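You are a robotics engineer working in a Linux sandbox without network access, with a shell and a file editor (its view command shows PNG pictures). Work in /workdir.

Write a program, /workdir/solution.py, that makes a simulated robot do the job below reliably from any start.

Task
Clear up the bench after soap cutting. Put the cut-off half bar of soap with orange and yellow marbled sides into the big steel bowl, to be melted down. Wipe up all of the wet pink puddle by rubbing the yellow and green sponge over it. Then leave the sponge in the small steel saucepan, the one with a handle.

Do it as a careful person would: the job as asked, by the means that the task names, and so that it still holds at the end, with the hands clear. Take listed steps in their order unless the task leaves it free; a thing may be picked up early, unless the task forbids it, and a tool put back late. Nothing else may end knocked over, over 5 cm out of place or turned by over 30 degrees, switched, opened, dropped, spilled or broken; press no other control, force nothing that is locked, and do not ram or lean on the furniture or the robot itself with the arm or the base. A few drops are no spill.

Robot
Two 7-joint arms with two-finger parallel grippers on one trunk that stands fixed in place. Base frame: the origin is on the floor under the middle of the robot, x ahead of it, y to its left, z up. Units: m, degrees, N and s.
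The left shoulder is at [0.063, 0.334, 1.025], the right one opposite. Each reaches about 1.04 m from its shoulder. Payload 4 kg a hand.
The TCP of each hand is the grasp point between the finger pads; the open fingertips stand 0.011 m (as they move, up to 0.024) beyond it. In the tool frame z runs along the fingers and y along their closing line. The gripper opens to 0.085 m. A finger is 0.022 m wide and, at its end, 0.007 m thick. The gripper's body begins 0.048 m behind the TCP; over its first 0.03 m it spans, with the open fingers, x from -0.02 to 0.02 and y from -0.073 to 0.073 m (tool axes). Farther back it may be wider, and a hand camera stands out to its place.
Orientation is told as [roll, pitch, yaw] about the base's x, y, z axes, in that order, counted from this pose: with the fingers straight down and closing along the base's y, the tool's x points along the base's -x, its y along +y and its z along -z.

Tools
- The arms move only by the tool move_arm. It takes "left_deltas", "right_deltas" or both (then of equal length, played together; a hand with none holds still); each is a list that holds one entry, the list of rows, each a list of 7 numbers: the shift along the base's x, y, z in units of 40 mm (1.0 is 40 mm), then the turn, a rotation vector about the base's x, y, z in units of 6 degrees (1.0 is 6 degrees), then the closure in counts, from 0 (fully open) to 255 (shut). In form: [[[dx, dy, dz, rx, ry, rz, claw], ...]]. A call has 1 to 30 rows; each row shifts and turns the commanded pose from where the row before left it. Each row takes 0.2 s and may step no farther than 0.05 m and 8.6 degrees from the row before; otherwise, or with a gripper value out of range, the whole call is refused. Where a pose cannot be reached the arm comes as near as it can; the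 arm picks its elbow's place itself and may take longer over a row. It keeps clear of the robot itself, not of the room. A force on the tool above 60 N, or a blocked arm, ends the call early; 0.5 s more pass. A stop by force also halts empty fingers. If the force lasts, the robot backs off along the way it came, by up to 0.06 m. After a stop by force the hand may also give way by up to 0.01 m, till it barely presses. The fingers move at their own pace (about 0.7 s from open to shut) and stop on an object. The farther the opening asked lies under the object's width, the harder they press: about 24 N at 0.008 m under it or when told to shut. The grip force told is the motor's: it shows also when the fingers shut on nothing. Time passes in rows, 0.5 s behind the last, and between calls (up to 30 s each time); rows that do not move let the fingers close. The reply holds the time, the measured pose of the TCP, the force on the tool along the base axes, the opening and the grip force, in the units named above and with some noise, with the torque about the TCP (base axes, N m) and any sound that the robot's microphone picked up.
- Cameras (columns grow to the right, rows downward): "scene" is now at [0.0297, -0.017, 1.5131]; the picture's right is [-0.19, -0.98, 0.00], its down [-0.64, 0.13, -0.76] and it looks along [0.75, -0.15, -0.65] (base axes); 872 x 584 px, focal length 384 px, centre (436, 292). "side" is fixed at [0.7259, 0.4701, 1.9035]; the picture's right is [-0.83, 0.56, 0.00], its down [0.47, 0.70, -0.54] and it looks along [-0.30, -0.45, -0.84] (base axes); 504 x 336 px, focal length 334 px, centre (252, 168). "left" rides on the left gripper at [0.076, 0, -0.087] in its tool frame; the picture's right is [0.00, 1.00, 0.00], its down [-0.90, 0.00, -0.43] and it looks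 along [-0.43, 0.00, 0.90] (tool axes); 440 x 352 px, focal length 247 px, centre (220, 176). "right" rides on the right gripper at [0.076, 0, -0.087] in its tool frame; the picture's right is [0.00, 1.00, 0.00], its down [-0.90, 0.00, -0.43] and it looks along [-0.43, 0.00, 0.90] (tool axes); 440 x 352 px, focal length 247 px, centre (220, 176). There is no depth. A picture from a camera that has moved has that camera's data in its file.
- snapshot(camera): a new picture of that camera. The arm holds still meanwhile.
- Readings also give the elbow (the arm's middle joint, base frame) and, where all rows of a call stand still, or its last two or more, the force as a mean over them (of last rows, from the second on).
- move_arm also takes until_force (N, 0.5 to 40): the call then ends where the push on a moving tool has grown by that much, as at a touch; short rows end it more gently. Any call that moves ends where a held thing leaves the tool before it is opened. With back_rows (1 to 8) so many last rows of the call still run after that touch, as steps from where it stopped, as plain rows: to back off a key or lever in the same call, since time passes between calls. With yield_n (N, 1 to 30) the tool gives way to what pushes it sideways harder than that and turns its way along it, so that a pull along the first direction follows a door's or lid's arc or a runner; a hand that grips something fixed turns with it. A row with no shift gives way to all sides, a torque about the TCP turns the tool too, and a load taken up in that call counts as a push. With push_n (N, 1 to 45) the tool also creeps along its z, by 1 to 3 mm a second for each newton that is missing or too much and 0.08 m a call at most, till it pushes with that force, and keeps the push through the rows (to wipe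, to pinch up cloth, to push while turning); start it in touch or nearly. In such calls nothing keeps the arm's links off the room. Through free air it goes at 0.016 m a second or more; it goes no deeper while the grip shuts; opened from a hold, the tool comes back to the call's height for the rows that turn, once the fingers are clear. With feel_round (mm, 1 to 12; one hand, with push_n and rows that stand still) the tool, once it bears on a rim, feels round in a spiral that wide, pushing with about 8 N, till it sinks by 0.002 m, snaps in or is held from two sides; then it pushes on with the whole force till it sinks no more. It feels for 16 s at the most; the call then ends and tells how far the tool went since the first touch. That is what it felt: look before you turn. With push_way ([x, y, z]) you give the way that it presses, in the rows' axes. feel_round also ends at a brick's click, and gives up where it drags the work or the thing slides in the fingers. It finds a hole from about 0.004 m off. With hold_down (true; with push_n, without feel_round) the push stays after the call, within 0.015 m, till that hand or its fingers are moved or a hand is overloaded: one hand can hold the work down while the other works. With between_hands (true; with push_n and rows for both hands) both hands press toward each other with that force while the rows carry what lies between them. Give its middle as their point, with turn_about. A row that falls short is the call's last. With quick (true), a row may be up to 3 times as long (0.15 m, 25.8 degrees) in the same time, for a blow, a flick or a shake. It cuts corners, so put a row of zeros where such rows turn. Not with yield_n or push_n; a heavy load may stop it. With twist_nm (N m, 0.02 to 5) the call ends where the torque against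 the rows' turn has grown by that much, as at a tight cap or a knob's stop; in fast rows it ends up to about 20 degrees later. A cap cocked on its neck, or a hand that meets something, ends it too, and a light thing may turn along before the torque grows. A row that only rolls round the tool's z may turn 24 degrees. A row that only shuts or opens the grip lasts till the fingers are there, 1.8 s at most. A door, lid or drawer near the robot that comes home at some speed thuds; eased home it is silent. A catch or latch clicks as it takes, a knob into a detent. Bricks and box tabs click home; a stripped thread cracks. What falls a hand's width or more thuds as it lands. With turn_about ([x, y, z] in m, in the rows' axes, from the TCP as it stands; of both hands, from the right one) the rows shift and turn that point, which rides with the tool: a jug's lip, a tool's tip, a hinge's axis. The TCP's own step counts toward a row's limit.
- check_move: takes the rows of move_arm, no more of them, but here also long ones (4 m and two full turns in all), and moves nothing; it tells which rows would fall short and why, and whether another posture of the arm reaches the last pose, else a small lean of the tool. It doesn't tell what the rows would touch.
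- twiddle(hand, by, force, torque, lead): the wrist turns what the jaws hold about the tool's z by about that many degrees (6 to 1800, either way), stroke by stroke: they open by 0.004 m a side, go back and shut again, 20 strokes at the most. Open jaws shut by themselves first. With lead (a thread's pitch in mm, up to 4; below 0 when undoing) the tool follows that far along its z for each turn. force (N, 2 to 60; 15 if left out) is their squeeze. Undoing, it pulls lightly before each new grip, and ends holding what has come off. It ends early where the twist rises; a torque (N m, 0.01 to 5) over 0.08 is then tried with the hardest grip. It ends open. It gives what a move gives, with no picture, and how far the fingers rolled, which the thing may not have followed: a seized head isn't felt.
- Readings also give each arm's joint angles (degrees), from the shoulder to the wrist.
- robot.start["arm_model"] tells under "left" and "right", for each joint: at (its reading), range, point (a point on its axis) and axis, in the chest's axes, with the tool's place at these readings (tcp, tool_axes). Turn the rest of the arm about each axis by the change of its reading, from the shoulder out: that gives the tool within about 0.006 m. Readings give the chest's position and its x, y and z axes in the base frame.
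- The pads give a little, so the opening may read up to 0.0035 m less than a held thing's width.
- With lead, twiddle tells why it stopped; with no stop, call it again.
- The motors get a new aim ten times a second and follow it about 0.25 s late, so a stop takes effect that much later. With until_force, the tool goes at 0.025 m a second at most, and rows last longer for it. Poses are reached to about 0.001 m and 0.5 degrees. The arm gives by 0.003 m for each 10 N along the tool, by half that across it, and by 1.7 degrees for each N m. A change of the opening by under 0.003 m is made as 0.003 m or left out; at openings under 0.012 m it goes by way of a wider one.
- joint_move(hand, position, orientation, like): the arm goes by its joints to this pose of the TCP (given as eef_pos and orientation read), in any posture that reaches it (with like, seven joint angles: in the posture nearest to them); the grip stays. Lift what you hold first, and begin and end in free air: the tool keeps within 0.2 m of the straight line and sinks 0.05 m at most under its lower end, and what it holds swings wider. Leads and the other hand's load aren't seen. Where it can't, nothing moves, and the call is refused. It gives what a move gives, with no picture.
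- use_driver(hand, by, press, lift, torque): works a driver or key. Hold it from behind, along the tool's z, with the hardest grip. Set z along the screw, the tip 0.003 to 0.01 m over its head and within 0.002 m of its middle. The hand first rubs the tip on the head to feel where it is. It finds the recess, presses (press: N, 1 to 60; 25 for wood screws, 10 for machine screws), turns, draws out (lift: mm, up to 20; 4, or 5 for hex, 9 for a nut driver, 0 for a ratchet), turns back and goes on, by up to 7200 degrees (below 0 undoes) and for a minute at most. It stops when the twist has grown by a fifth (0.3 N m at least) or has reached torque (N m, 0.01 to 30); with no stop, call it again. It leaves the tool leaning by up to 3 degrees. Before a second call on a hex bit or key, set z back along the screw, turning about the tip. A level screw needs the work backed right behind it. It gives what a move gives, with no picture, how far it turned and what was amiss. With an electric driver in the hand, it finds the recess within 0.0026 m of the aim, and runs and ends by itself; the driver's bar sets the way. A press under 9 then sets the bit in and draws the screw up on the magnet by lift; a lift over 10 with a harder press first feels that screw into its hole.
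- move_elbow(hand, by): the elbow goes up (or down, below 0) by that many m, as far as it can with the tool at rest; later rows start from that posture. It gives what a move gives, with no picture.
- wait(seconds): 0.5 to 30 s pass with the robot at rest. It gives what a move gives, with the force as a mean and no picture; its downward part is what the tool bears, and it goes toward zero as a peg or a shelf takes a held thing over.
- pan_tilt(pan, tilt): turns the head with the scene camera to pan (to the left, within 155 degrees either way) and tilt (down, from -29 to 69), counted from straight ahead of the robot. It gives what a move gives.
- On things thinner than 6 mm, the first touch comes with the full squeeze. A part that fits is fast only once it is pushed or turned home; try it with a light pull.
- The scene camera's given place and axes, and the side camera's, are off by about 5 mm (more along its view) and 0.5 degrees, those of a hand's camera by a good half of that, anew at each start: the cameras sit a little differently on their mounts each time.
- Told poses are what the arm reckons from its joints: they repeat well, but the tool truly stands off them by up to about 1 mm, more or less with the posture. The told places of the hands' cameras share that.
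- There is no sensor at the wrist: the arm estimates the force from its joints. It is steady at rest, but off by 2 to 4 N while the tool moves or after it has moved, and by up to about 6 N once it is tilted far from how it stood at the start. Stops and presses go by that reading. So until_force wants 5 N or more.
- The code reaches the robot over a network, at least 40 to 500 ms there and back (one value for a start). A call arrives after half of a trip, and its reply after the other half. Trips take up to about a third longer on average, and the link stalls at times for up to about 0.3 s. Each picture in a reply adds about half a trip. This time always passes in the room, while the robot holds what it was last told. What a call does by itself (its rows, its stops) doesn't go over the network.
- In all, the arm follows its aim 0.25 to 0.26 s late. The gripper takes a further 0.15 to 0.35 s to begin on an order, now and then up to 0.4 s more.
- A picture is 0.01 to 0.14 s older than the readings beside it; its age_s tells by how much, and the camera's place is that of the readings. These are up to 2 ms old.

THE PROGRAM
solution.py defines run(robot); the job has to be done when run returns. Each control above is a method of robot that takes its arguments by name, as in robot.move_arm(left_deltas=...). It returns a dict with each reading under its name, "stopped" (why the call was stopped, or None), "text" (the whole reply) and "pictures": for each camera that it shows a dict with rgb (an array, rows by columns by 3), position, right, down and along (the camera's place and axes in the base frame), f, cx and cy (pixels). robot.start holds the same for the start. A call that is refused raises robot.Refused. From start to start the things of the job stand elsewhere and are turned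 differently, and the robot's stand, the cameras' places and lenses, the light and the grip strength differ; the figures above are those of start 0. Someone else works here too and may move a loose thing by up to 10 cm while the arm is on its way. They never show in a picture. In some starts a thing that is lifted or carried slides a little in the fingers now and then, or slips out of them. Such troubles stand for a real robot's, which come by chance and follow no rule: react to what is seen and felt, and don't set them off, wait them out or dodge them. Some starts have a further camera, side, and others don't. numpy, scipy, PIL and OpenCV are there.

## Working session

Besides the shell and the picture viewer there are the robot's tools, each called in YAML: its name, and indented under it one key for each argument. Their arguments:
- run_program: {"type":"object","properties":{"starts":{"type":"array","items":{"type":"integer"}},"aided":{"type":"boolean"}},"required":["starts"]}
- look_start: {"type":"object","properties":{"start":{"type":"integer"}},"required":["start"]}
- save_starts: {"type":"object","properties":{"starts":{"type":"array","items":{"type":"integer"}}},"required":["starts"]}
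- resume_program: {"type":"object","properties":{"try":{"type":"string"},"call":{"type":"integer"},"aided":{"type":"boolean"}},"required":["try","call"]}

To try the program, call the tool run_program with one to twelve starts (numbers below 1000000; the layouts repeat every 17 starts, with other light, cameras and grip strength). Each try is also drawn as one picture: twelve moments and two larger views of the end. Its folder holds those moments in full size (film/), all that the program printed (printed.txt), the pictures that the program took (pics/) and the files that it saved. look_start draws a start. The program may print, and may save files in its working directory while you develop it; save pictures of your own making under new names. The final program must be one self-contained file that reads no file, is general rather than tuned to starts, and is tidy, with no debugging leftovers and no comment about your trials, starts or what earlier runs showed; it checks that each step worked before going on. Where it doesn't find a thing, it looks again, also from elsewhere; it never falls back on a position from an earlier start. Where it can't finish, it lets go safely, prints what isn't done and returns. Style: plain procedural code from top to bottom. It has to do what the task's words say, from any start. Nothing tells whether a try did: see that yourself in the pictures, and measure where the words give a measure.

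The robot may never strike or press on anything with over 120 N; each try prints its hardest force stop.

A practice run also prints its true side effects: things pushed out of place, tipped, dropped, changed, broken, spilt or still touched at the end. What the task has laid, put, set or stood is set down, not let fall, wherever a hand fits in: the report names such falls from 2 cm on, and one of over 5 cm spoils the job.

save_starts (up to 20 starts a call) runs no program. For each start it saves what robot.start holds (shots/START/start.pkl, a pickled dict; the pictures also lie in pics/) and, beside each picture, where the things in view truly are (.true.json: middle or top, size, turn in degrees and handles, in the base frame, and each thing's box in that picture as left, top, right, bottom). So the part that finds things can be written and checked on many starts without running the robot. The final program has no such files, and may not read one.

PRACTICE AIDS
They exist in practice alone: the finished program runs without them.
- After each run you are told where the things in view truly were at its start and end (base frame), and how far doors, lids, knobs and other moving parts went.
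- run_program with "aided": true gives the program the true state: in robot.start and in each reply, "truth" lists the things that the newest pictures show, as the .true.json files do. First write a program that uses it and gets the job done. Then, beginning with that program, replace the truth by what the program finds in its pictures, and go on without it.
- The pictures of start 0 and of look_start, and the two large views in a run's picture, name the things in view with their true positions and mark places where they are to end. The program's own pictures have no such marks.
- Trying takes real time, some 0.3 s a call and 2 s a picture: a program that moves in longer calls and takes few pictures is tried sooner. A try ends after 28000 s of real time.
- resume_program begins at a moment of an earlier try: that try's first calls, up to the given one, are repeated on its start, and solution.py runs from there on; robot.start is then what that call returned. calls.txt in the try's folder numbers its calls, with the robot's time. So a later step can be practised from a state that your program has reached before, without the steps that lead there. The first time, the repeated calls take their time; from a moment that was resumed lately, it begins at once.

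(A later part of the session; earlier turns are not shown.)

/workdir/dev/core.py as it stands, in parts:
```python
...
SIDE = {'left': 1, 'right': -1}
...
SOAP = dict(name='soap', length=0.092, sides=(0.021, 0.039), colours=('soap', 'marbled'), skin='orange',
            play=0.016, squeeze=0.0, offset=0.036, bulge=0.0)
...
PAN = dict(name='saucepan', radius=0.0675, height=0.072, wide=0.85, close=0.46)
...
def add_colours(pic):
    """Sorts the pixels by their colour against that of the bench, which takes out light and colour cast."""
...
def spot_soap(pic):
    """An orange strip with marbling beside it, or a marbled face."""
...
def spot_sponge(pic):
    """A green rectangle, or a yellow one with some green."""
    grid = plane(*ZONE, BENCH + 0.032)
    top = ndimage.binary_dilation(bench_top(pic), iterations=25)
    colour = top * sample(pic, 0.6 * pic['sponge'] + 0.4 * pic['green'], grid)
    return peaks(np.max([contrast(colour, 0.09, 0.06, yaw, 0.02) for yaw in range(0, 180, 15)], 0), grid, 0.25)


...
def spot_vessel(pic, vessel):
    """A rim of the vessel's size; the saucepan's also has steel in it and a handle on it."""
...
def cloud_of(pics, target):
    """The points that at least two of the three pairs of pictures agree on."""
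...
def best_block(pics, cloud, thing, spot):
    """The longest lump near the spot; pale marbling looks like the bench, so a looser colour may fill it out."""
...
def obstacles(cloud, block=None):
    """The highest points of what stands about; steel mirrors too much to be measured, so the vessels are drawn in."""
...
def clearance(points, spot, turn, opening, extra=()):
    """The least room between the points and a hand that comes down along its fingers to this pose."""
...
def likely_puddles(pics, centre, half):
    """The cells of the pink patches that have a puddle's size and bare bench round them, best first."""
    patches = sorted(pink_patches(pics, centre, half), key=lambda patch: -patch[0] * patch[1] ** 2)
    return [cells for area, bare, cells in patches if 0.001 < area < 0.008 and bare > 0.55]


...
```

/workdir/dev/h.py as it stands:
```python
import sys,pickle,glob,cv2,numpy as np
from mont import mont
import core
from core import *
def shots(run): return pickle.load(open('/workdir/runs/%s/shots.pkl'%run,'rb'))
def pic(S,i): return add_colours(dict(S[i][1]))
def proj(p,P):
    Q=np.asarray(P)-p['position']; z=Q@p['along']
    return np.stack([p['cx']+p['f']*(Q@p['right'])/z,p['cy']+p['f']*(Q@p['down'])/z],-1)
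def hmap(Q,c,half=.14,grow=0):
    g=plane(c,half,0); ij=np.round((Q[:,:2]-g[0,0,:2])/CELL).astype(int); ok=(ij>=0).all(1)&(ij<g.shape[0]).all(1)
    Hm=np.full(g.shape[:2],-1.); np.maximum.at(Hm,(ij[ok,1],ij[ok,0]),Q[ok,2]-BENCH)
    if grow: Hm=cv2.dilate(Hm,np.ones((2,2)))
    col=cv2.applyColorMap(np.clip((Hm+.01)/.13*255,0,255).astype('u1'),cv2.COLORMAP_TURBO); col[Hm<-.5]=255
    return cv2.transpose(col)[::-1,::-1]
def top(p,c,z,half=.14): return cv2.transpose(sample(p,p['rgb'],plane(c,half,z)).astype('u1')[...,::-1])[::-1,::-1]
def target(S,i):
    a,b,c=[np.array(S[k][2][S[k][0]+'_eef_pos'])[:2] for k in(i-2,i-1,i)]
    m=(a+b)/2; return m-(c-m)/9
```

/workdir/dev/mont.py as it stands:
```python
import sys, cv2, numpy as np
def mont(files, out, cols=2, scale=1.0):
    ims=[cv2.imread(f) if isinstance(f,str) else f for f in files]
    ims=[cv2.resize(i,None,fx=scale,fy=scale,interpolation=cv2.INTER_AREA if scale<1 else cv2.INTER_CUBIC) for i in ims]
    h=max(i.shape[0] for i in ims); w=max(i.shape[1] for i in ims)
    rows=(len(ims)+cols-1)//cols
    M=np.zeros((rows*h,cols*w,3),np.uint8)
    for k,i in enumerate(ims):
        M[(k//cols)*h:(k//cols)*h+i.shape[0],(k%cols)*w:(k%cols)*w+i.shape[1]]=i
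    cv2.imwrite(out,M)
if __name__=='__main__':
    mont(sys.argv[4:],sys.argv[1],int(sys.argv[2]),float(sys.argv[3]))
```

run_program:
  starts: [404,1111,3001,3002,3003,3004,3005,3006,3007,3008,3009,3010]

```text
start 404: the program ran to its end; ended at 184 s after 108 calls; force stops 0; side effects: none; picture: runs/024_start404/film.png
truly, at the start (base frame, m): marbled soap half bar middle [0.451, 0.447, 0.879], turned -88.0 degrees; steel mixing bowl middle [0.527, 0.06, 0.922], turned -84.0 degrees; sponge middle [0.455, -0.181, 0.876]; milk pan middle [0.532, -0.476, 0.909], turned -10.0 degrees; tar soap bar middle [0.49, 0.267, 0.9], turned -90.0 degrees; tar soap bar middle [0.486, 0.261, 0.873], turned -90.0 degrees
truly, at the end (base frame, m): marbled soap half bar middle [0.531, 0.065, 0.883], turned -82.0 degrees; steel mixing bowl middle [0.527, 0.06, 0.922], turned -84.0 degrees; sponge middle [0.457, -0.464, 0.881]; milk pan middle [0.532, -0.476, 0.909], turned -10.0 degrees; plain soap bar middle [0.529, 0.423, 0.929], turned -90.0 degrees; plain soap bar middle [0.527, 0.44, 0.9], turned -90.0 degrees; clay soap bar middle [0.508, 0.564, 0.893], turned -90.0 degrees; clay soap bar middle [0.53, 0.564, 0.893], turned -90.0 degrees; rose soap bar middle [0.552, 0.565, 0.893], turned -90.0 degrees; plain soap bar middle [0.527, 0.441, 0.873], turned -90.0 degrees; rose soap bar middle [0.572, 0.564, 0.892], turned -90.0 degrees; sage soap bar middle [0.595, 0.46, 0.893], turned -90.0 degrees; rose soap bar middle [0.595, 0.564, 0.892], turned -90.0 degrees; sage soap bar middle [0.619, 0.459, 0.893], turned -90.0 degrees; rose soap bar middle [0.621, 0.565, 0.893], turned -90.0 degrees; charcoal soap bar middle [0.58, 0.349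, 0.893], turned -90.0 degrees
truly, parts that move: press ram slides from 0 (shut) to 38 (open) mm: -0 at the start, -0 to -0 on the way, -0 at the end; press lever turns from 0 (shut) to 90 (open) degrees: -0 at the start, -0 to -0 on the way, -0 at the end; kitchen scale tare button slides from 0 (shut) to 2 (open) mm: -0 at the start, -0 to -0 on the way, -0 at the end

start 1111: the program ran to its end; ended at 192 s after 108 calls; force stops 0; side effects: none; picture: runs/024_start1111/film.png
truly, at the start (base frame, m): marbled soap half bar middle [0.496, 0.409, 0.879], turned -90.0 degrees; steel mixing bowl middle [0.62, 0.09, 0.922], turned -90.0 degrees; sponge middle [0.536, -0.179, 0.876]; milk pan middle [0.558, -0.536, 0.909], turned -17.0 degrees; tar soap bar middle [0.54, 0.267, 0.9], turned -90.0 degrees; tar soap bar middle [0.536, 0.261, 0.873], turned -90.0 degrees
truly, at the end (base frame, m): marbled soap half bar middle [0.614, 0.088, 0.883], turned -75.0 degrees; steel mixing bowl middle [0.62, 0.09, 0.922], turned -90.0 degrees; sponge middle [0.49, -0.513, 0.881]; milk pan middle [0.558, -0.536, 0.909], turned -17.0 degrees; plain soap bar middle [0.579, 0.423, 0.929], turned -90.0 degrees; clay soap bar middle [0.558, 0.564, 0.893], turned -90.0 degrees; plain soap bar middle [0.577, 0.44, 0.9], turned -90.0 degrees; clay soap bar middle [0.58, 0.564, 0.893], turned -90.0 degrees; rose soap bar middle [0.602, 0.565, 0.893], turned -90.0 degrees; plain soap bar middle [0.577, 0.441, 0.873], turned -90.0 degrees; rose soap bar middle [0.622, 0.564, 0.892], turned -90.0 degrees; sage soap bar middle [0.645, 0.46, 0.893], turned -90.0 degrees; rose soap bar middle [0.645, 0.564, 0.892], turned -90.0 degrees; tar soap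 bar middle [0.54, 0.267, 0.9], turned -90.0 degrees; sage soap bar middle [0.669, 0.459, 0.893], turned -90.0 degrees; charcoal soap bar middle [0.63, 0.349, 0.893], turned -90.0 degrees
truly, parts that move: press ram slides from 0 (shut) to 38 (open) mm: -0 at the start, -0 to -0 on the way, -0 at the end; press lever turns from 0 (shut) to 90 (open) degrees: -0 at the start, -0 to -0 on the way, -0 at the end; kitchen scale tare button slides from 0 (shut) to 2 (open) mm: -0 at the start, -0 to -0 on the way, -0 at the end

start 3001: the program ran to its end; ended at 197 s after 124 calls; force stops 0; side effects: none; picture: runs/024_start3001/film.png
truly, at the start (base frame, m): marbled soap half bar middle [0.496, 0.459, 0.879], turned -90.0 degrees; steel mixing bowl middle [0.62, 0.14, 0.922], turned -90.0 degrees; sponge middle [0.634, -0.244, 0.876]; milk pan middle [0.529, -0.533, 0.909], turned -119.0 degrees; tar soap bar middle [0.54, 0.317, 0.9], turned -90.0 degrees; tar soap bar middle [0.536, 0.311, 0.873], turned -90.0 degrees
truly, at the end (base frame, m): marbled soap half bar middle [0.617, 0.143, 0.883], turned -70.0 degrees; steel mixing bowl middle [0.62, 0.14, 0.922], turned -90.0 degrees; sponge middle [0.568, -0.472, 0.881]; milk pan middle [0.529, -0.533, 0.909], turned -119.0 degrees; plain soap bar middle [0.579, 0.473, 0.929], turned -90.0 degrees; plain soap bar middle [0.577, 0.49, 0.9], turned -90.0 degrees; clay soap bar middle [0.558, 0.614, 0.893], turned -90.0 degrees; plain soap bar middle [0.577, 0.491, 0.873], turned -90.0 degrees; clay soap bar middle [0.58, 0.614, 0.893], turned -90.0 degrees; tar soap bar middle [0.54, 0.317, 0.9], turned -90.0 degrees; rose soap bar middle [0.602, 0.615, 0.893], turned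 -90.0 degrees; sage soap bar middle [0.645, 0.51, 0.893], turned -90.0 degrees; charcoal soap bar middle [0.63, 0.399, 0.893], turned -90.0 degrees; rose soap bar middle [0.622, 0.614, 0.892], turned -90.0 degrees; tar soap bar middle [0.536, 0.311, 0.873], turned -90.0 degrees; sage soap bar middle [0.669, 0.509, 0.893], turned -90.0 degrees
truly, parts that move: press ram slides from 0 (shut) to 38 (open) mm: -0 at the start, -0 to -0 on the way, -0 at the end; press lever turns from 0 (shut) to 90 (open) degrees: -0 at the start, -0 to -0 on the way, -0 at the end; kitchen scale tare button slides from 0 (shut) to 2 (open) mm: -0 at the start, -0 to -0 on the way, -0 at the end

start 3002: the program ran to its end; ended at 212 s after 108 calls; force stops 0; side effects: none; picture: runs/024_start3002/film.png
truly, at the start (base frame, m): marbled soap half bar middle [0.469, 0.408, 0.879], turned 88.0 degrees; steel mixing bowl middle [0.62, 0.09, 0.922], turned -90.0 degrees; sponge middle [0.492, -0.204, 0.876]; milk pan middle [0.544, -0.521, 0.909], turned -129.0 degrees; tar soap bar middle [0.54, 0.267, 0.9], turned -90.0 degrees; tar soap bar middle [0.536, 0.261, 0.873], turned -90.0 degrees
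truly, at the end (base frame, m): marbled soap half bar middle [0.619, 0.094, 0.883], turned 105.0 degrees; steel mixing bowl middle [0.62, 0.09, 0.922], turned -90.0 degrees; sponge middle [0.592, -0.468, 0.881]; milk pan middle [0.544, -0.521, 0.909], turned -129.0 degrees; plain soap bar middle [0.579, 0.423, 0.929], turned -90.0 degrees; clay soap bar middle [0.558, 0.564, 0.893], turned -90.0 degrees; plain soap bar middle [0.577, 0.44, 0.9], turned -90.0 degrees; clay soap bar middle [0.58, 0.564, 0.893], turned -90.0 degrees; rose soap bar middle [0.602, 0.565, 0.893], turned -90.0 degrees; plain soap bar middle [0.577, 0.441, 0.873], turned -90.0 degrees; rose soap bar middle [0.622, 0.564, 0.892], turned -90.0 degrees; sage soap bar middle [0.645, 0.46, 0.893], turned -90.0 degrees; rose soap bar middle [0.645, 0.564, 0.892], turned -90.0 degrees; tar soap bar middle [0.54, 0.267, 0.9], turned -90.0 degrees; sage soap bar middle [0.669, 0.459, 0.893], turned -90.0 degrees; charcoal soap bar middle [0.63, 0.349, 0.893], turned -90.0 degrees
truly, parts that move: press ram slides from 0 (shut) to 38 (open) mm: -0 at the start, -0 to -0 on the way, -0 at the end; press lever turns from 0 (shut) to 90 (open) degrees: -0 at the start, -0 to -0 on the way, -0 at the end; kitchen scale tare button slides from 0 (shut) to 2 (open) mm: -0 at the start, -0 to -0 on the way, -0 at the end; pink pigment pump slides from 0 (shut) to 13 (open) mm: -0 at the start, -0 to -0 on the way, -0 at the end

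start 3003: the program ran to its end; ended at 203 s after 109 calls; force stops 0; side effects: none; picture: runs/024_start3003/film.png
truly, at the start (base frame, m): marbled soap half bar middle [0.438, 0.613, 0.879], turned 77.0 degrees; steel mixing bowl middle [0.57, 0.14, 0.922], turned -90.0 degrees; sponge middle [0.439, -0.139, 0.876]; milk pan middle [0.498, -0.438, 0.909], turned -45.0 degrees; tar soap bar middle [0.49, 0.317, 0.9], turned -90.0 degrees; tar soap bar middle [0.486, 0.311, 0.873], turned -90.0 degrees; plain soap bar middle [0.529, 0.473, 0.929], turned -90.0 degrees; charcoal soap bar middle [0.58, 0.399, 0.893], turned -90.0 degrees
truly, at the end (base frame, m): marbled soap half bar middle [0.566, 0.139, 0.883], turned 109.0 degrees; steel mixing bowl middle [0.57, 0.14, 0.922], turned -90.0 degrees; sponge middle [0.447, -0.382, 0.881]; milk pan middle [0.498, -0.438, 0.909], turned -45.0 degrees; plain soap bar middle [0.529, 0.473, 0.929], turned -90.0 degrees; plain soap bar middle [0.527, 0.49, 0.9], turned -90.0 degrees; clay soap bar middle [0.508, 0.614, 0.893], turned -90.0 degrees; plain soap bar middle [0.527, 0.491, 0.873], turned -90.0 degrees; clay soap bar middle [0.53, 0.614, 0.893], turned -90.0 degrees; rose soap bar middle [0.552, 0.615, 0.893], turned -90.0 degrees; tar soap bar middle [0.49, 0.317, 0.9], turned -90.0 degrees; sage soap bar middle [0.595, 0.51, 0.893], turned -90.0 degrees; charcoal soap bar middle [0.58, 0.399, 0.893], turned -90.0 degrees; rose soap bar middle [0.572, 0.614, 0.892], turned -90.0 degrees; sage soap bar middle [0.619, 0.509, 0.893], turned -90.0 degrees; rose soap bar middle [0.595, 0.614, 0.892], turned -90.0 degrees
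truly, parts that move: press ram slides from 0 (shut) to 38 (open) mm: -0 at the start, -0 to -0 on the way, -0 at the end; press lever turns from 0 (shut) to 90 (open) degrees: -0 at the start, -0 to -0 on the way, -0 at the end; kitchen scale tare button slides from 0 (shut) to 2 (open) mm: -0 at the start, -0 to -0 on the way, -0 at the end

start 3004: the program ran to its end; ended at 211 s after 108 calls; force stops 0; side effects: none; picture: runs/024_start3004/film.png
truly, at the start (base frame, m): marbled soap half bar middle [0.546, 0.459, 0.879], turned -90.0 degrees; steel mixing bowl middle [0.67, 0.14, 0.922], turned -90.0 degrees; sponge middle [0.576, -0.094, 0.876]; milk pan middle [0.547, -0.323, 0.909], turned -88.0 degrees; tar soap bar middle [0.59, 0.317, 0.9], turned -90.0 degrees; tar soap bar middle [0.586, 0.311, 0.873], turned -90.0 degrees
truly, at the end (base frame, m): marbled soap half bar middle [0.667, 0.147, 0.883], turned -69.0 degrees; steel mixing bowl middle [0.67, 0.14, 0.922], turned -90.0 degrees; sponge middle [0.548, -0.25, 0.881]; milk pan middle [0.547, -0.323, 0.909], turned -88.0 degrees; plain soap bar middle [0.629, 0.473, 0.929], turned -90.0 degrees; plain soap bar middle [0.627, 0.49, 0.9], turned -90.0 degrees; clay soap bar middle [0.608, 0.614, 0.893], turned -90.0 degrees; plain soap bar middle [0.627, 0.491, 0.873], turned -90.0 degrees; tar soap bar middle [0.59, 0.317, 0.9], turned -90.0 degrees; clay soap bar middle [0.63, 0.614, 0.893], turned -90.0 degrees; rose soap bar middle [0.652, 0.615, 0.893], turned -90.0 degrees; tar soap bar middle [0.586, 0.311, 0.873], turned -90.0 degrees; sage soap bar middle [0.695, 0.51, 0.893], turned -90.0 degrees; rose soap bar middle [0.672, 0.614, 0.892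], turned -90.0 degrees; charcoal soap bar middle [0.68, 0.399, 0.893], turned -90.0 degrees; rose soap bar middle [0.695, 0.614, 0.892], turned -90.0 degrees
truly, parts that move: press ram slides from 0 (shut) to 38 (open) mm: -0 at the start, -0 to -0 on the way, -0 at the end; press lever turns from 0 (shut) to 90 (open) degrees: -0 at the start, -0 to -0 on the way, -0 at the end; kitchen scale tare button slides from 0 (shut) to 2 (open) mm: -0 at the start, -0 to -0 on the way, -0 at the end

start 3005: the program ran to its end; ended at 180 s after 108 calls; force stops 0; side effects: none; picture: runs/024_start3005/film.png
truly, at the start (base frame, m): marbled soap half bar middle [0.451, 0.447, 0.879], turned -87.0 degrees; steel mixing bowl middle [0.527, 0.06, 0.922], turned -84.0 degrees; sponge middle [0.455, -0.181, 0.876]; milk pan middle [0.532, -0.476, 0.909], turned -10.0 degrees; tar soap bar middle [0.49, 0.267, 0.9], turned -90.0 degrees; tar soap bar middle [0.486, 0.261, 0.873], turned -90.0 degrees; plain soap bar middle [0.529, 0.423, 0.929], turned -90.0 degrees; charcoal soap bar middle [0.579, 0.349, 0.893], turned -90.0 degrees; plum soap bar middle [0.615, 0.352, 0.894], turned -90.0 degrees
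truly, at the end (base frame, m): marbled soap half bar middle [0.523, 0.059, 0.883], turned -82.0 degrees; steel mixing bowl middle [0.527, 0.06, 0.922], turned -84.0 degrees; sponge middle [0.457, -0.462, 0.881]; milk pan middle [0.532, -0.476, 0.909], turned -10.0 degrees; plain soap bar middle [0.529, 0.423, 0.929], turned -90.0 degrees; plain soap bar middle [0.527, 0.44, 0.9], turned -90.0 degrees; clay soap bar middle [0.508, 0.564, 0.893], turned -90.0 degrees; clay soap bar middle [0.53, 0.564, 0.893], turned -90.0 degrees; rose soap bar middle [0.552, 0.565, 0.893], turned -90.0 degrees; plain soap bar middle [0.527, 0.441, 0.873], turned -90.0 degrees; rose soap bar middle [0.572, 0.564, 0.892], turned -90.0 degrees; sage soap bar middle [0.595, 0.46, 0.893], turned -90.0 degrees; rose soap bar middle [0.595, 0.564, 0.892], turned -90.0 degrees; sage soap bar middle [0.619, 0.459, 0.893], turned -90.0 degrees; rose soap bar middle [0.621, 0.565, 0.893], turned -90.0 degrees; charcoal soap bar middle [0.579, 0.349, 0.893], turned -90.0 degrees
truly, parts that move: press ram slides from 0 (shut) to 38 (open) mm: -0 at the start, -0 to -0 on the way, -0 at the end; press lever turns from 0 (shut) to 90 (open) degrees: -0 at the start, -0 to -0 on the way, -0 at the end; kitchen scale tare button slides from 0 (shut) to 2 (open) mm: -0 at the start, -0 to -0 on the way, -0 at the end

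start 3006: the program ran to its end; ended at 172 s after 110 calls; force stops 0; side effects: none; picture: runs/024_start3006/film.png
truly, at the start (base frame, m): marbled soap half bar middle [0.521, 0.419, 0.879], turned 87.0 degrees; steel mixing bowl middle [0.67, 0.09, 0.922], turned -90.0 degrees; sponge middle [0.549, -0.142, 0.876]; milk pan middle [0.612, -0.407, 0.909], turned 141.0 degrees; tar soap bar middle [0.59, 0.267, 0.9], turned -90.0 degrees; tar soap bar middle [0.586, 0.261, 0.873], turned -90.0 degrees
truly, at the end (base frame, m): marbled soap half bar middle [0.67, 0.096, 0.883], turned 108.0 degrees; steel mixing bowl middle [0.67, 0.09, 0.922], turned -90.0 degrees; sponge middle [0.669, -0.46, 0.881]; milk pan middle [0.612, -0.407, 0.909], turned 141.0 degrees; plain soap bar middle [0.629, 0.423, 0.929], turned -90.0 degrees; clay soap bar middle [0.608, 0.564, 0.893], turned -90.0 degrees; plain soap bar middle [0.627, 0.44, 0.9], turned -90.0 degrees; clay soap bar middle [0.63, 0.564, 0.893], turned -90.0 degrees; plain soap bar middle [0.627, 0.441, 0.873], turned -90.0 degrees; rose soap bar middle [0.652, 0.565, 0.893], turned -90.0 degrees; rose soap bar middle [0.672, 0.564, 0.892], turned -90.0 degrees; tar soap bar middle [0.59, 0.267, 0.9], turned -90.0 degrees; sage soap bar middle [0.695, 0.46, 0.893], turned -90.0 degrees; rose soap bar middle [0.695, 0.564, 0.892], turned -90.0 degrees; charcoal soap bar middle [0.679, 0.349, 0.893], turned -90.0 degrees; tar soap bar middle [0.586, 0.261, 0.873], turned -90.0 degrees
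truly, parts that move: press ram slides from 0 (shut) to 38 (open) mm: -0 at the start, -0 to -0 on the way, -0 at the end; press lever turns from 0 (shut) to 90 (open) degrees: -0 at the start, -0 to -0 on the way, -0 at the end; kitchen scale tare button slides from 0 (shut) to 2 (open) mm: -0 at the start, -0 to -0 on the way, -0 at the end; pink pigment pump slides from 0 (shut) to 13 (open) mm: -0 at the start, -0 to -0 on the way, -0 at the end

start 3007: the program ran to its end; ended at 210 s after 124 calls; force stops 0; side effects: none; picture: runs/024_start3007/film.png
truly, at the start (base frame, m): marbled soap half bar middle [0.496, 0.409, 0.879], turned -90.0 degrees; steel mixing bowl middle [0.62, 0.09, 0.922], turned -90.0 degrees; sponge middle [0.521, -0.106, 0.876]; milk pan middle [0.553, -0.432, 0.909], turned 156.0 degrees; tar soap bar middle [0.54, 0.267, 0.9], turned -90.0 degrees; tar soap bar middle [0.536, 0.261, 0.873], turned -90.0 degrees
truly, at the end (base frame, m): marbled soap half bar middle [0.619, 0.094, 0.883], turned -74.0 degrees; steel mixing bowl middle [0.62, 0.09, 0.922], turned -90.0 degrees; sponge middle [0.618, -0.467, 0.881]; milk pan middle [0.553, -0.432, 0.909], turned 156.0 degrees; plain soap bar middle [0.579, 0.423, 0.929], turned -90.0 degrees; clay soap bar middle [0.558, 0.564, 0.893], turned -90.0 degrees; plain soap bar middle [0.577, 0.44, 0.9], turned -90.0 degrees; clay soap bar middle [0.58, 0.564, 0.893], turned -90.0 degrees; rose soap bar middle [0.602, 0.565, 0.893], turned -90.0 degrees; plain soap bar middle [0.577, 0.441, 0.873], turned -90.0 degrees; rose soap bar middle [0.622, 0.564, 0.892], turned -90.0 degrees; sage soap bar middle [0.645, 0.46, 0.893], turned -90.0 degrees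; rose soap bar middle [0.645, 0.564, 0.892], turned -90.0 degrees; tar soap bar middle [0.54, 0.267, 0.9], turned -90.0 degrees; sage soap bar middle [0.669, 0.459, 0.893], turned -90.0 degrees; charcoal soap bar middle [0.63, 0.349, 0.893], turned -90.0 degrees
truly, parts that move: press ram slides from 0 (shut) to 38 (open) mm: -0 at the start, -0 to -0 on the way, -0 at the end; press lever turns from 0 (shut) to 90 (open) degrees: -0 at the start, -0 to -0 on the way, -0 at the end; kitchen scale tare button slides from 0 (shut) to 2 (open) mm: -0 at the start, -0 to -0 on the way, -0 at the end; pink pigment pump slides from 0 (shut) to 13 (open) mm: -0 at the start, -0 to -0 on the way, -0 at the end

start 3008: the program ran to its end; ended at 161 s after 108 calls; force stops 0; side effects: none; picture: runs/024_start3008/film.png
truly, at the start (base frame, m): marbled soap half bar middle [0.496, 0.459, 0.879], turned -90.0 degrees; steel mixing bowl middle [0.62, 0.14, 0.922], turned -90.0 degrees; sponge middle [0.535, -0.113, 0.876]; milk pan middle [0.546, -0.483, 0.909], turned 29.0 degrees; tar soap bar middle [0.54, 0.317, 0.9], turned -90.0 degrees; tar soap bar middle [0.536, 0.311, 0.873], turned -90.0 degrees
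truly, at the end (base frame, m): marbled soap half bar middle [0.623, 0.134, 0.883], turned -70.0 degrees; steel mixing bowl middle [0.62, 0.14, 0.922], turned -90.0 degrees; sponge middle [0.477, -0.516, 0.881]; milk pan middle [0.546, -0.483, 0.909], turned 29.0 degrees; plain soap bar middle [0.579, 0.473, 0.929], turned -90.0 degrees; plain soap bar middle [0.577, 0.49, 0.9], turned -90.0 degrees; clay soap bar middle [0.558, 0.614, 0.893], turned -90.0 degrees; plain soap bar middle [0.577, 0.491, 0.873], turned -90.0 degrees; clay soap bar middle [0.58, 0.614, 0.893], turned -90.0 degrees; tar soap bar middle [0.54, 0.317, 0.9], turned -90.0 degrees; rose soap bar middle [0.602, 0.615, 0.893], turned -90.0 degrees; sage soap bar middle [0.645, 0.51, 0.893], turned -90.0 degrees; charcoal soap bar middle [0.63, 0.399, 0.893], turned -90.0 degrees; rose soap bar middle [0.622, 0.614, 0.892], turned -90.0 degrees; tar soap bar middle [0.536, 0.311, 0.873], turned -90.0 degrees; sage soap bar middle [0.669, 0.509, 0.893], turned -90.0 degrees
truly, parts that move: press ram slides from 0 (shut) to 38 (open) mm: -0 at the start, -0 to -0 on the way, -0 at the end; press lever turns from 0 (shut) to 90 (open) degrees: -0 at the start, -0 to -0 on the way, -0 at the end; kitchen scale tare button slides from 0 (shut) to 2 (open) mm: -0 at the start, -0 to -0 on the way, -0 at the end

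start 3009: the program ran to its end; ended at 184 s after 108 calls; force stops 0; side effects: none; picture: runs/024_start3009/film.png
truly, at the start (base frame, m): marbled soap half bar middle [0.495, 0.359, 0.879], turned -90.0 degrees; steel mixing bowl middle [0.593, 0.007, 0.922], turned 178.0 degrees; sponge middle [0.534, -0.271, 0.876]; milk pan middle [0.536, -0.498, 0.909], turned -56.0 degrees; tar soap bar middle [0.54, 0.217, 0.9], turned -90.0 degrees; tar soap bar middle [0.536, 0.211, 0.873], turned -90.0 degrees; charcoal soap bar middle [0.629, 0.299, 0.893], turned -90.0 degrees; plain soap bar middle [0.579, 0.373, 0.929], turned -90.0 degrees; plum soap bar middle [0.665, 0.302, 0.894], turned -90.0 degrees; butter soap bar middle [0.694, 0.296, 0.894], turned -90.0 degrees; plain soap bar middle [0.577, 0.39, 0.9], turned -90.0 degrees
truly, at the end (base frame, m): marbled soap half bar middle [0.584, 0.006, 0.883], turned -83.0 degrees; steel mixing bowl middle [0.593, 0.007, 0.922], turned 178.0 degrees; sponge middle [0.493, -0.437, 0.881]; milk pan middle [0.536, -0.498, 0.909], turned -56.0 degrees; clay soap bar middle [0.558, 0.514, 0.893], turned -90.0 degrees; plain soap bar middle [0.579, 0.373, 0.929], turned -90.0 degrees; clay soap bar middle [0.58, 0.514, 0.893], turned -90.0 degrees; plain soap bar middle [0.577, 0.39, 0.9], turned -90.0 degrees; rose soap bar middle [0.602, 0.515, 0.893], turned -90.0 degrees; rose soap bar middle [0.622, 0.514, 0.892], turned -90.0 degrees; plain soap bar middle [0.577, 0.391, 0.873], turned -90.0 degrees; rose soap bar middle [0.645, 0.514, 0.892], turned -90.0 degrees; sage soap bar middle [0.645, 0.41, 0.893], turned -90.0 degrees; rose soap bar middle [0.671, 0.515, 0.893],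 turned -90.0 degrees; sage soap bar middle [0.669, 0.409, 0.893], turned -90.0 degrees; oat soap bar middle [0.697, 0.515, 0.893], turned -90.0 degrees
truly, parts that move: press ram slides from 0 (shut) to 38 (open) mm: -0 at the start, -0 to -0 on the way, -0 at the end; press lever turns from 0 (shut) to 90 (open) degrees: -0 at the start, -0 to -0 on the way, -0 at the end; kitchen scale tare button slides from 0 (shut) to 2 (open) mm: -0 at the start, -0 to -0 on the way, -0 at the end

start 3010: the program ran to its end; ended at 196 s after 108 calls; force stops 0; side effects: none; picture: runs/024_start3010/film.png
truly, at the start (base frame, m): marbled soap half bar middle [0.431, 0.471, 0.879], turned -95.0 degrees; steel mixing bowl middle [0.57, 0.09, 0.922], turned -90.0 degrees; sponge middle [0.465, -0.142, 0.876]; milk pan middle [0.521, -0.418, 0.909], turned -142.0 degrees; tar soap bar middle [0.49, 0.267, 0.9], turned -90.0 degrees; tar soap bar middle [0.486, 0.261, 0.873], turned -90.0 degrees; plain soap bar middle [0.529, 0.423, 0.929], turned -90.0 degrees; charcoal soap bar middle [0.58, 0.349, 0.893], turned -90.0 degrees
truly, at the end (base frame, m): marbled soap half bar middle [0.568, 0.087, 0.883], turned -77.0 degrees; steel mixing bowl middle [0.57, 0.09, 0.922], turned -90.0 degrees; sponge middle [0.583, -0.377, 0.881]; milk pan middle [0.521, -0.418, 0.909], turned -142.0 degrees; plain soap bar middle [0.529, 0.423, 0.929], turned -90.0 degrees; plain soap bar middle [0.527, 0.44, 0.9], turned -90.0 degrees; clay soap bar middle [0.508, 0.564, 0.893], turned -90.0 degrees; clay soap bar middle [0.53, 0.564, 0.893], turned -90.0 degrees; rose soap bar middle [0.552, 0.565, 0.893], turned -90.0 degrees; plain soap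 bar middle [0.527, 0.441, 0.873], turned -90.0 degrees; rose soap bar middle [0.572, 0.564, 0.892], turned -90.0 degrees; sage soap bar middle [0.595, 0.46, 0.893], turned -90.0 degrees; rose soap bar middle [0.595, 0.564, 0.892], turned -90.0 degrees; sage soap bar middle [0.619, 0.459, 0.893], turned -90.0 degrees; rose soap bar middle [0.621, 0.565, 0.893], turned -90.0 degrees; charcoal soap bar middle [0.58, 0.349, 0.893], turned -90.0 degrees
truly, parts that move: press ram slides from 0 (shut) to 38 (open) mm: -0 at the start, -0 to -0 on the way, -0 at the end; press lever turns from 0 (shut) to 90 (open) degrees: -0 at the start, -0 to -0 on the way, -0 at the end; kitchen scale tare button slides from 0 (shut) to 2 (open) mm: -0 at the start, -0 to -0 on the way, -0 at the end
```

```bash
cd /workdir; python3 dev/ev.py '024_*' | cut -c1-300; cat runs/024_*/printed.txt | head; grep -nE "measure|plan_grasp|match_top|pick\[|offset_in|put_in|grip|move" runs/024_start3007/out.txt | sed -n '3,32p' | cut -c1-170
```

```text
024_start404 G#5(r3 o27 l[-6 0]) h27 t904 put IN G#21(r14 o0 l[0 0]) t899 t899 dry h2 h1 t906 put IN
024_start1111 G#5(r3 o9 l[-6 0]) h10 t905 put IN G#21(r40 o0 l[0 0]) t898 t901 dry h4 h3 t904 put IN
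024_start3001 G#5(r7 o18 l[-6 0]) SLIP#7@0.975 NOPICK G#10(r15 o18 l[0 0]) h20 t910 put IN G#26(r47 o0 l[0 0]) t899 t902 dry h0 h0 t905 put IN
024_start3002 G#5(r8 o9 l[0 0]) h6 t905 put IN G#21(r4 o-12 l[0 0]) t900 t899 dry h-7 h-7 t905 put IN
024_start3003 G#5(r6 o9 l[0 0]) h8 t904 put IN G#21(r98 o0 l[0 0]) t901 t905 t901 dry h1 h2 t906 put IN
024_start3004 G#5(r8 o27 l[-6 0]) h47 t914 put IN G#21(r18 o0 l[0 0]) t900 t901 dry h-1 h-2 t908 put IN
024_start3005 G#5(r6 o18 l[-6 0]) h18 t905 put IN G#21(r14 o0 l[0 0]) t900 t902 dry h-1 h-2 t906 put IN
024_start3006 G#5(r9 o9 l[0 0]) h10 t905 put IN G#22(r19 o0 l[0 0]) t901 t900 dry h1 h1 t906 put IN
024_start3007 G#5(r8 o27 l[-6 0]) SLIP#7@0.975 NOPICK G#10(r11 o18 l[0 0]) h19 t907 put IN G#26(r11 o0 l[0 0]) t900 t900 dry h0 h-1 t905 put IN
024_start3008 G#5(r5 o18 l[-6 0]) h23 t903 put IN G#21(r36 o0 l[0 0]) t900 t901 dry h0 h0 t904 put IN
024_start3009 G#5(r5 o18 l[-6 0]) h18 t904 put IN G#21(r20 o0 l[0 0]) t898 t901 dry h0 h-2 t906 put IN
024_start3010 G#5(r9 o9 l[-6 0]) h9 t905 put IN G#21(r7 o-12 l[0 0]) t900 t900 dry h-11 h-11 t905 put IN
9:  22.9 #2 grip[0.085] -> None at [0.400 0.498 1.200] [ 0.  0. 90.] F[-0. -0. -1.] w0.085 f0 
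10:  25.5 #2 move[[0.539 0.405 1.080] 79.713] -> True at [0.538 0.406 1.081] [ 0.  0. 80.] F[ 0. -0. -1.] w0.085 f0 
11:  27.7 #3 move[[0.470 0.417 1.080] 79.713] -> True at [0.472 0.416 1.079] [ 0.  0. 80.] F[-1. -1. -1.] w0.085 f0 
12:  29.8 #4 move[[0.513 0.455 1.080] 79.713] -> True at [0.512 0.455 1.081] [-0. -0. 80.] F[-1. -2. -0.] w0.085 f0 
15:  29.8 #5 measure[[0.504 0.406]] -> {centre=[0.495 0.412] yaw=69 length=0.092 width=0.022 top=0.899}
17:  29.8 #5 plan_grasp[] -> {room=0.008 spot=[0.484 0.387 0.901] yaw=69 tilt=[-6 0] opening=0.038 offset=0.027}
18:  32.8 #5 move[[0.477 0.390 1.060] 69] -> True at [0.477 0.391 1.059] [-0. -0. 69.] F[-1. -1. -1.] w0.085 f0 
19:  34.5 #5 grip[0.038] -> None at [0.477 0.391 1.059] [-0. -0. 69.] F[-1. -1. -1.] w0.038 f0 
20:  36.0 #5 move[[0.477 0.390 0.976] 69 [-6 0]] -> True at [0.477 0.389 0.976] [-6.  0. 69.] F[ 1.  0. -0.] w0.038 f0 
21:  36.0 #6 match_top[] -> [0.868 [0.495 0.408] 72]
23:  40.0 #6 move[[0.484 0.387 0.901] 69 [-6 0]] -> True at [0.484 0.387 0.900] [-6.  0. 69.] F[0. 0. 0.] w0.038 f0 
24:  40.0 #7 match_top[] -> [0.639 [0.493 0.406] 69]
26:  41.6 #7 grip[0.000] -> None at [0.484 0.387 0.901] [-6.  0. 69.] F[0. 0. 1.] w0.022 f21 
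27:  43.3 #7 move[[0.477 0.390 0.976] 69 [-6 0]] -> False at [0.477 0.390 0.975] [-6.  0. 69.] F[-1.  0. -0.] w0.000 f17 stopped in row 5 (left hand): the held thing left
28:  43.3 #7 pick[] -> None
30:  44.8 #7 move[[0.477 0.390 1.060]] -> True at [0.477 0.389 1.060] [ 0. -0. 69.] F[ 1.  0. -2.] w0.000 f16 
31:  46.7 #7 grip[0.085] -> None at [0.477 0.389 1.060] [ 0. -0. 69.] F[ 0.  0. -2.] w0.085 f0 
32:  48.6 #7 move[[0.530 0.411 1.080] 80.611] -> True at [0.530 0.410 1.080] [ 0.  0. 81.] F[-0. -1. -1.] w0.085 f0 
33:  50.7 #8 move[[0.461 0.422 1.080] 80.611] -> True at [0.462 0.423 1.081] [ 0. -0. 81.] F[-0.  0. -2.] w0.085 f0 
34:  52.9 #9 move[[0.503 0.461 1.080] 80.611] -> True at [0.502 0.461 1.080] [-0.  0. 81.] F[-0. -1. -1.] w0.085 f0 
37:  52.9 #10 measure[[0.495 0.412]] -> {centre=[0.485 0.400] yaw=64 length=0.092 width=0.022 top=0.899}
39:  52.9 #10 plan_grasp[] -> {room=0.011 spot=[0.477 0.384 0.901] yaw=64 tilt=[0 0] opening=0.038 offset=0.018}
40:  55.7 #10 move[[0.477 0.384 1.060] 64] -> True at [0.477 0.385 1.060] [ 0.  0. 64.] F[-0. -0. -1.] w0.085 f0 
41:  57.2 #10 grip[0.038] -> None at [0.477 0.385 1.060] [ 0.  0. 64.] F[-0.  0. -1.] w0.038 f0 
42:  58.7 #10 move[[0.477 0.384 0.976] 64 [0 0]] -> True at [0.477 0.384 0.976] [ 0.  0. 64.] F[-1.  0. -1.] w0.038 f0 
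43:  58.7 #11 match_top[] -> [0.879 [0.483 0.396] 64]
45:  62.6 #11 move[[0.477 0.384 0.901] 64 [0 0]] -> True at [0.476 0.383 0.901] [-0.  0. 64.] F[-0.  0. -0.] w0.038 f0 
46:  62.6 #12 match_top[] -> [0.669 [0.483 0.394] 64]
48:  64.3 #12 grip[0.000] -> None at [0.476 0.383 0.901] [-0.  0. 64.] F[-1.  0.  0.] w0.022 f21 
49:  66.0 #12 move[[0.477 0.384 0.976] 64 [0 0]] -> True at [0.477 0.384 0.977] [-0.  0. 64.] F[-0. -1. -2.] w0.022 f21 
```

View /workdir/runs/024_start404/film.png

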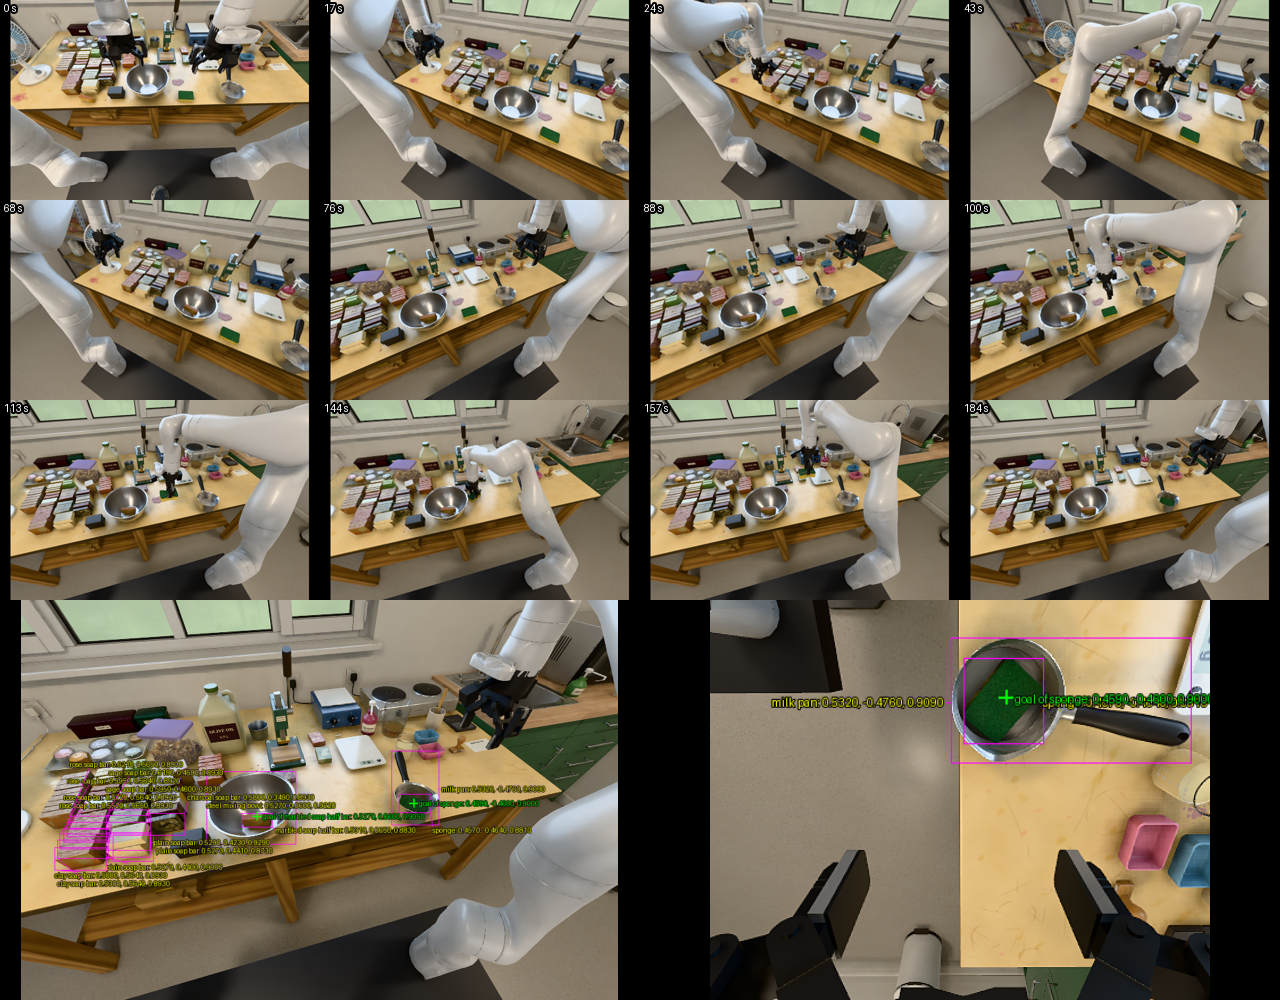

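```bash
cd /workdir/dev; cat > mg.py <<'E'
from h import *
import re,os,warnings
held=[];free=[]
for d in sorted(glob.glob('/workdir/runs/0(16|20|24)_*') or glob.glob('/workdir/runs/016_*')+glob.glob('/workdir/runs/02[04]_*')):
    S=shots(os.path.basename(d)); L=open(d+'/out.txt').read().split('\n')
    f=[int(m[2]) for l in L for m in [re.search(r' w0\.0(3[6-9]|4[0-4]) f(\d+)',l)] if m and int(m[2])>0 and int(m[2])<15]
    held.append(min(f) if f else -1)
    for cam,p,n in S:
        for h in SIDE:
            if n[h+'_width']>.08: free.append(n[h+'_finger_force'])
print(sorted(held)); print(np.percentile(free,[0,50,99,100]))
E0=np.zeros((0,3))
print(obstacles(E0).shape, clearance(E0,np.zeros(3),Rotation.identity(),.04), cKDTree(E0[:,:2]).query(np.zeros((2,2)))[0])
S=shots('024_start404'); p=[pic(S,i) for i in(3,4,5)]
blank=[add_colours(dict(q,rgb=np.full_like(q['rgb'],128))) for q in p]
c=cloud_of(blank,np.array([.45,.45])); print(c.shape,best_block(blank,c,SOAP,np.array([.45,.45])),likely_puddles(blank,np.array([.45,.45]),.08),spot_soap(blank[0]),spot_sponge(blank[0]),spot_vessel(blank[0],PAN))
print(cloud_of([p[0],p[0],p[0]],np.array([.45,.45])).shape)
E
python3 mg.py 2>&1 | tail; awk 'length>120' core.py | wc -l; awk 'length>130' core.py | wc -l; wc -l core.py; python3 -m pyflakes core.py 2>&1 | head -3
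```

```text
/workdir/dev/core.py:384: RuntimeWarning: invalid value encountered in divide
  across = base / np.linalg.norm(base)
[3, 4, 5, 5, 5, 5, 5, 5, 5, 5, 5, 5, 5, 5, 5, 5, 5, 5, 5, 5, 5, 5, 5, 5, 5, 5, 5, 5, 5, 5, 6, 6, 6, 6, 6, 7]
[0.  0.1 0.2 0.6]
(0, 3) 1.0 [inf inf]
(0, 3) None [] [] [] []
(0, 3)
18
4
933 core.py
python3.13: No module named pyflakes
```

```bash
cd /workdir/dev; cp core.py core_v24.py; awk 'length>120 {print NR": "$0}' core.py; sed -n '/^def plan_slide/,/^# -.* picking/p' core.py | tail -8; sed -n '/^def wipe_and_stow/,$p' core.py
```

```text
18: # play: opening to spare; squeeze: share of the width asked; offset: farthest grip from the middle; bulge: of an end when held
122:     """Lowers the hand until it bears on something, due at this spot; the force is noisy, so an early stop is felt for again."""
323:     scores = [dark(bar, s) - dark(bar, s - 0.028) - dark(bar, s + 0.028) - 0.5 * dark([0.25, 0.265], s) for s in (-0.01, 0, 0.01)]
355:     """The flat pink patches that any of the pictures show, largest first, as (area, share of bare bench round it, cells)."""
374:     scores = np.array([np.where(near, contrast(votes, block['length'], block['width'], yaw, 0.008), -1) for yaw in yaws])
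382:     """The points round the target that two pictures from a hand both show, scaled so that the bench is at its height."""
390:     col, row = np.meshgrid(aim[0] / aim[2] + np.arange(-290, 170) / focal, aim[1] / aim[2] + np.arange(-170, 170) / focal)
489:     """Finds the soap or sponge, with the hand that also reaches the goals: where it was last, or where a view suggests."""
498:             hits = [(score - np.linalg.norm(spot - last), spot) for score, spot in hits if np.linalg.norm(spot - last) < 0.35]
514:         own = (inside < np.array([block['length'], block['width']]) / 2 + 0.014).all(1) & (points[:, 2] < block['top'] + 0.008)
522:             drawn = [[*(centre + r * unit(a)), BENCH + vessel['height']] for r in (radius - 0.006, radius + 0.003) for a in range(0, 360, 2)]
524:                 drawn += [[*(centre + r * unit(places['handle'] + a)), BENCH + 0.098] for r in np.arange(0.09, 0.23, 0.005) for a in (-5, 0, 5)]
578:                     grasps.append(dict(merit=merit, room=room, spot=goal, yaw=yaw, tilt=tilt, back=back, opening=opening,
601:                     spot = np.array([*(centre + shift + offset * unit(yaw)), BENCH + max(block['height'], 0.026) + 0.002])
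602:                     rooms.append(clearance(points, spot, attitude(hand, spot, yaw), min(block['width'] + thing['play'], OPEN)))
630:                 presses.append((min(room, 0.004) - 0.2 * abs(offset) - 0.0002 * np.abs(tilt).sum(), tip + 0.024 * back, yaw, tilt, back))
834:         spots = [np.array([*axes @ [lane, middle + s * stroke], BENCH + hang]) for lane in lanes for s in (-0.5, 0, 0.5)]
864:     wet = [patch for pic in pics for _, bare, patch in pink_patches([pic], spot, 0.09) if bare > 0.6 and near.query(patch)[0].min() < 0.015]
                for offset in (-0.6 * thing['offset'], 0, 0.6 * thing['offset']):
                    spot = np.array([*(centre + shift + offset * unit(yaw)), BENCH + max(block['height'], 0.026) + 0.002])
                    rooms.append(clearance(points, spot, attitude(hand, spot, yaw), min(block['width'] + thing['play'], OPEN)))
            slides.append((min(max(rooms), 0.008) - 0.1 * np.linalg.norm(shift), shift))
    return max(slides, key=lambda slide: slide[0])[1] if slides else None


# ---------------------------------------------------------------- picking and placing
def wipe_and_stow(robot):
    """Tells whether the puddle is gone and whether the sponge lies in the saucepan."""
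    find_vessel(robot, PAN, -1)
    cells, cloud = find_puddle(robot, -1)
    wet, wiped, rounds = cells, False, 0 if cells is None else 5
    failed = []
    for attempt in range(ATTEMPTS + 1):
        to_wipe = rounds > 0 and not wiped
        if not (to_wipe or PAN['name'] in places or find_vessel(robot, PAN, -1)):
            break
        goals = [cells.mean(0)] if to_wipe else []
        if PAN['name'] in places:
            goals.append(places[PAN['name']])
        block = locate(robot, SPONGE, -1, goals)
        if block is None:
            break
        if not to_wipe and lies_in(block, PAN):
            return wiped, True
        hand = block['hand']
        grasp = pick(robot, SPONGE, block, failed) if attempt < ATTEMPTS else None
        if not grasp:
            continue
        offset = grasp['offset']
        while rounds and not wiped and holding(hand):
            follow_vessels(head_look(robot, cells.mean(0)))
            rounds -= 1
            if wipe(robot, hand, wet, obstacles(cloud, block), offset, grasp['hang']):
                wet, pic = puddle_left(robot, hand, cells)
                wiped, offset = not len(wet), offset_in_hand(pic, block, grasp)
        deliver(robot, SPONGE, PAN, block, grasp)
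    return wiped, False


def run(robot):
    note(robot.start)
    places.clear()
    claw.update(left=0, right=0)
    for hand in SIDE:
        unfold(robot, hand)
    if not soap_into_bowl(robot):
        print('Not done: the soap is not in the bowl.')
    wiped, stowed = wipe_and_stow(robot)
    if not wiped:
        print('Not done: the puddle is not wiped up.')
    if not stowed:
        print('Not done: the sponge is not in the saucepan.')
    park(robot)
```

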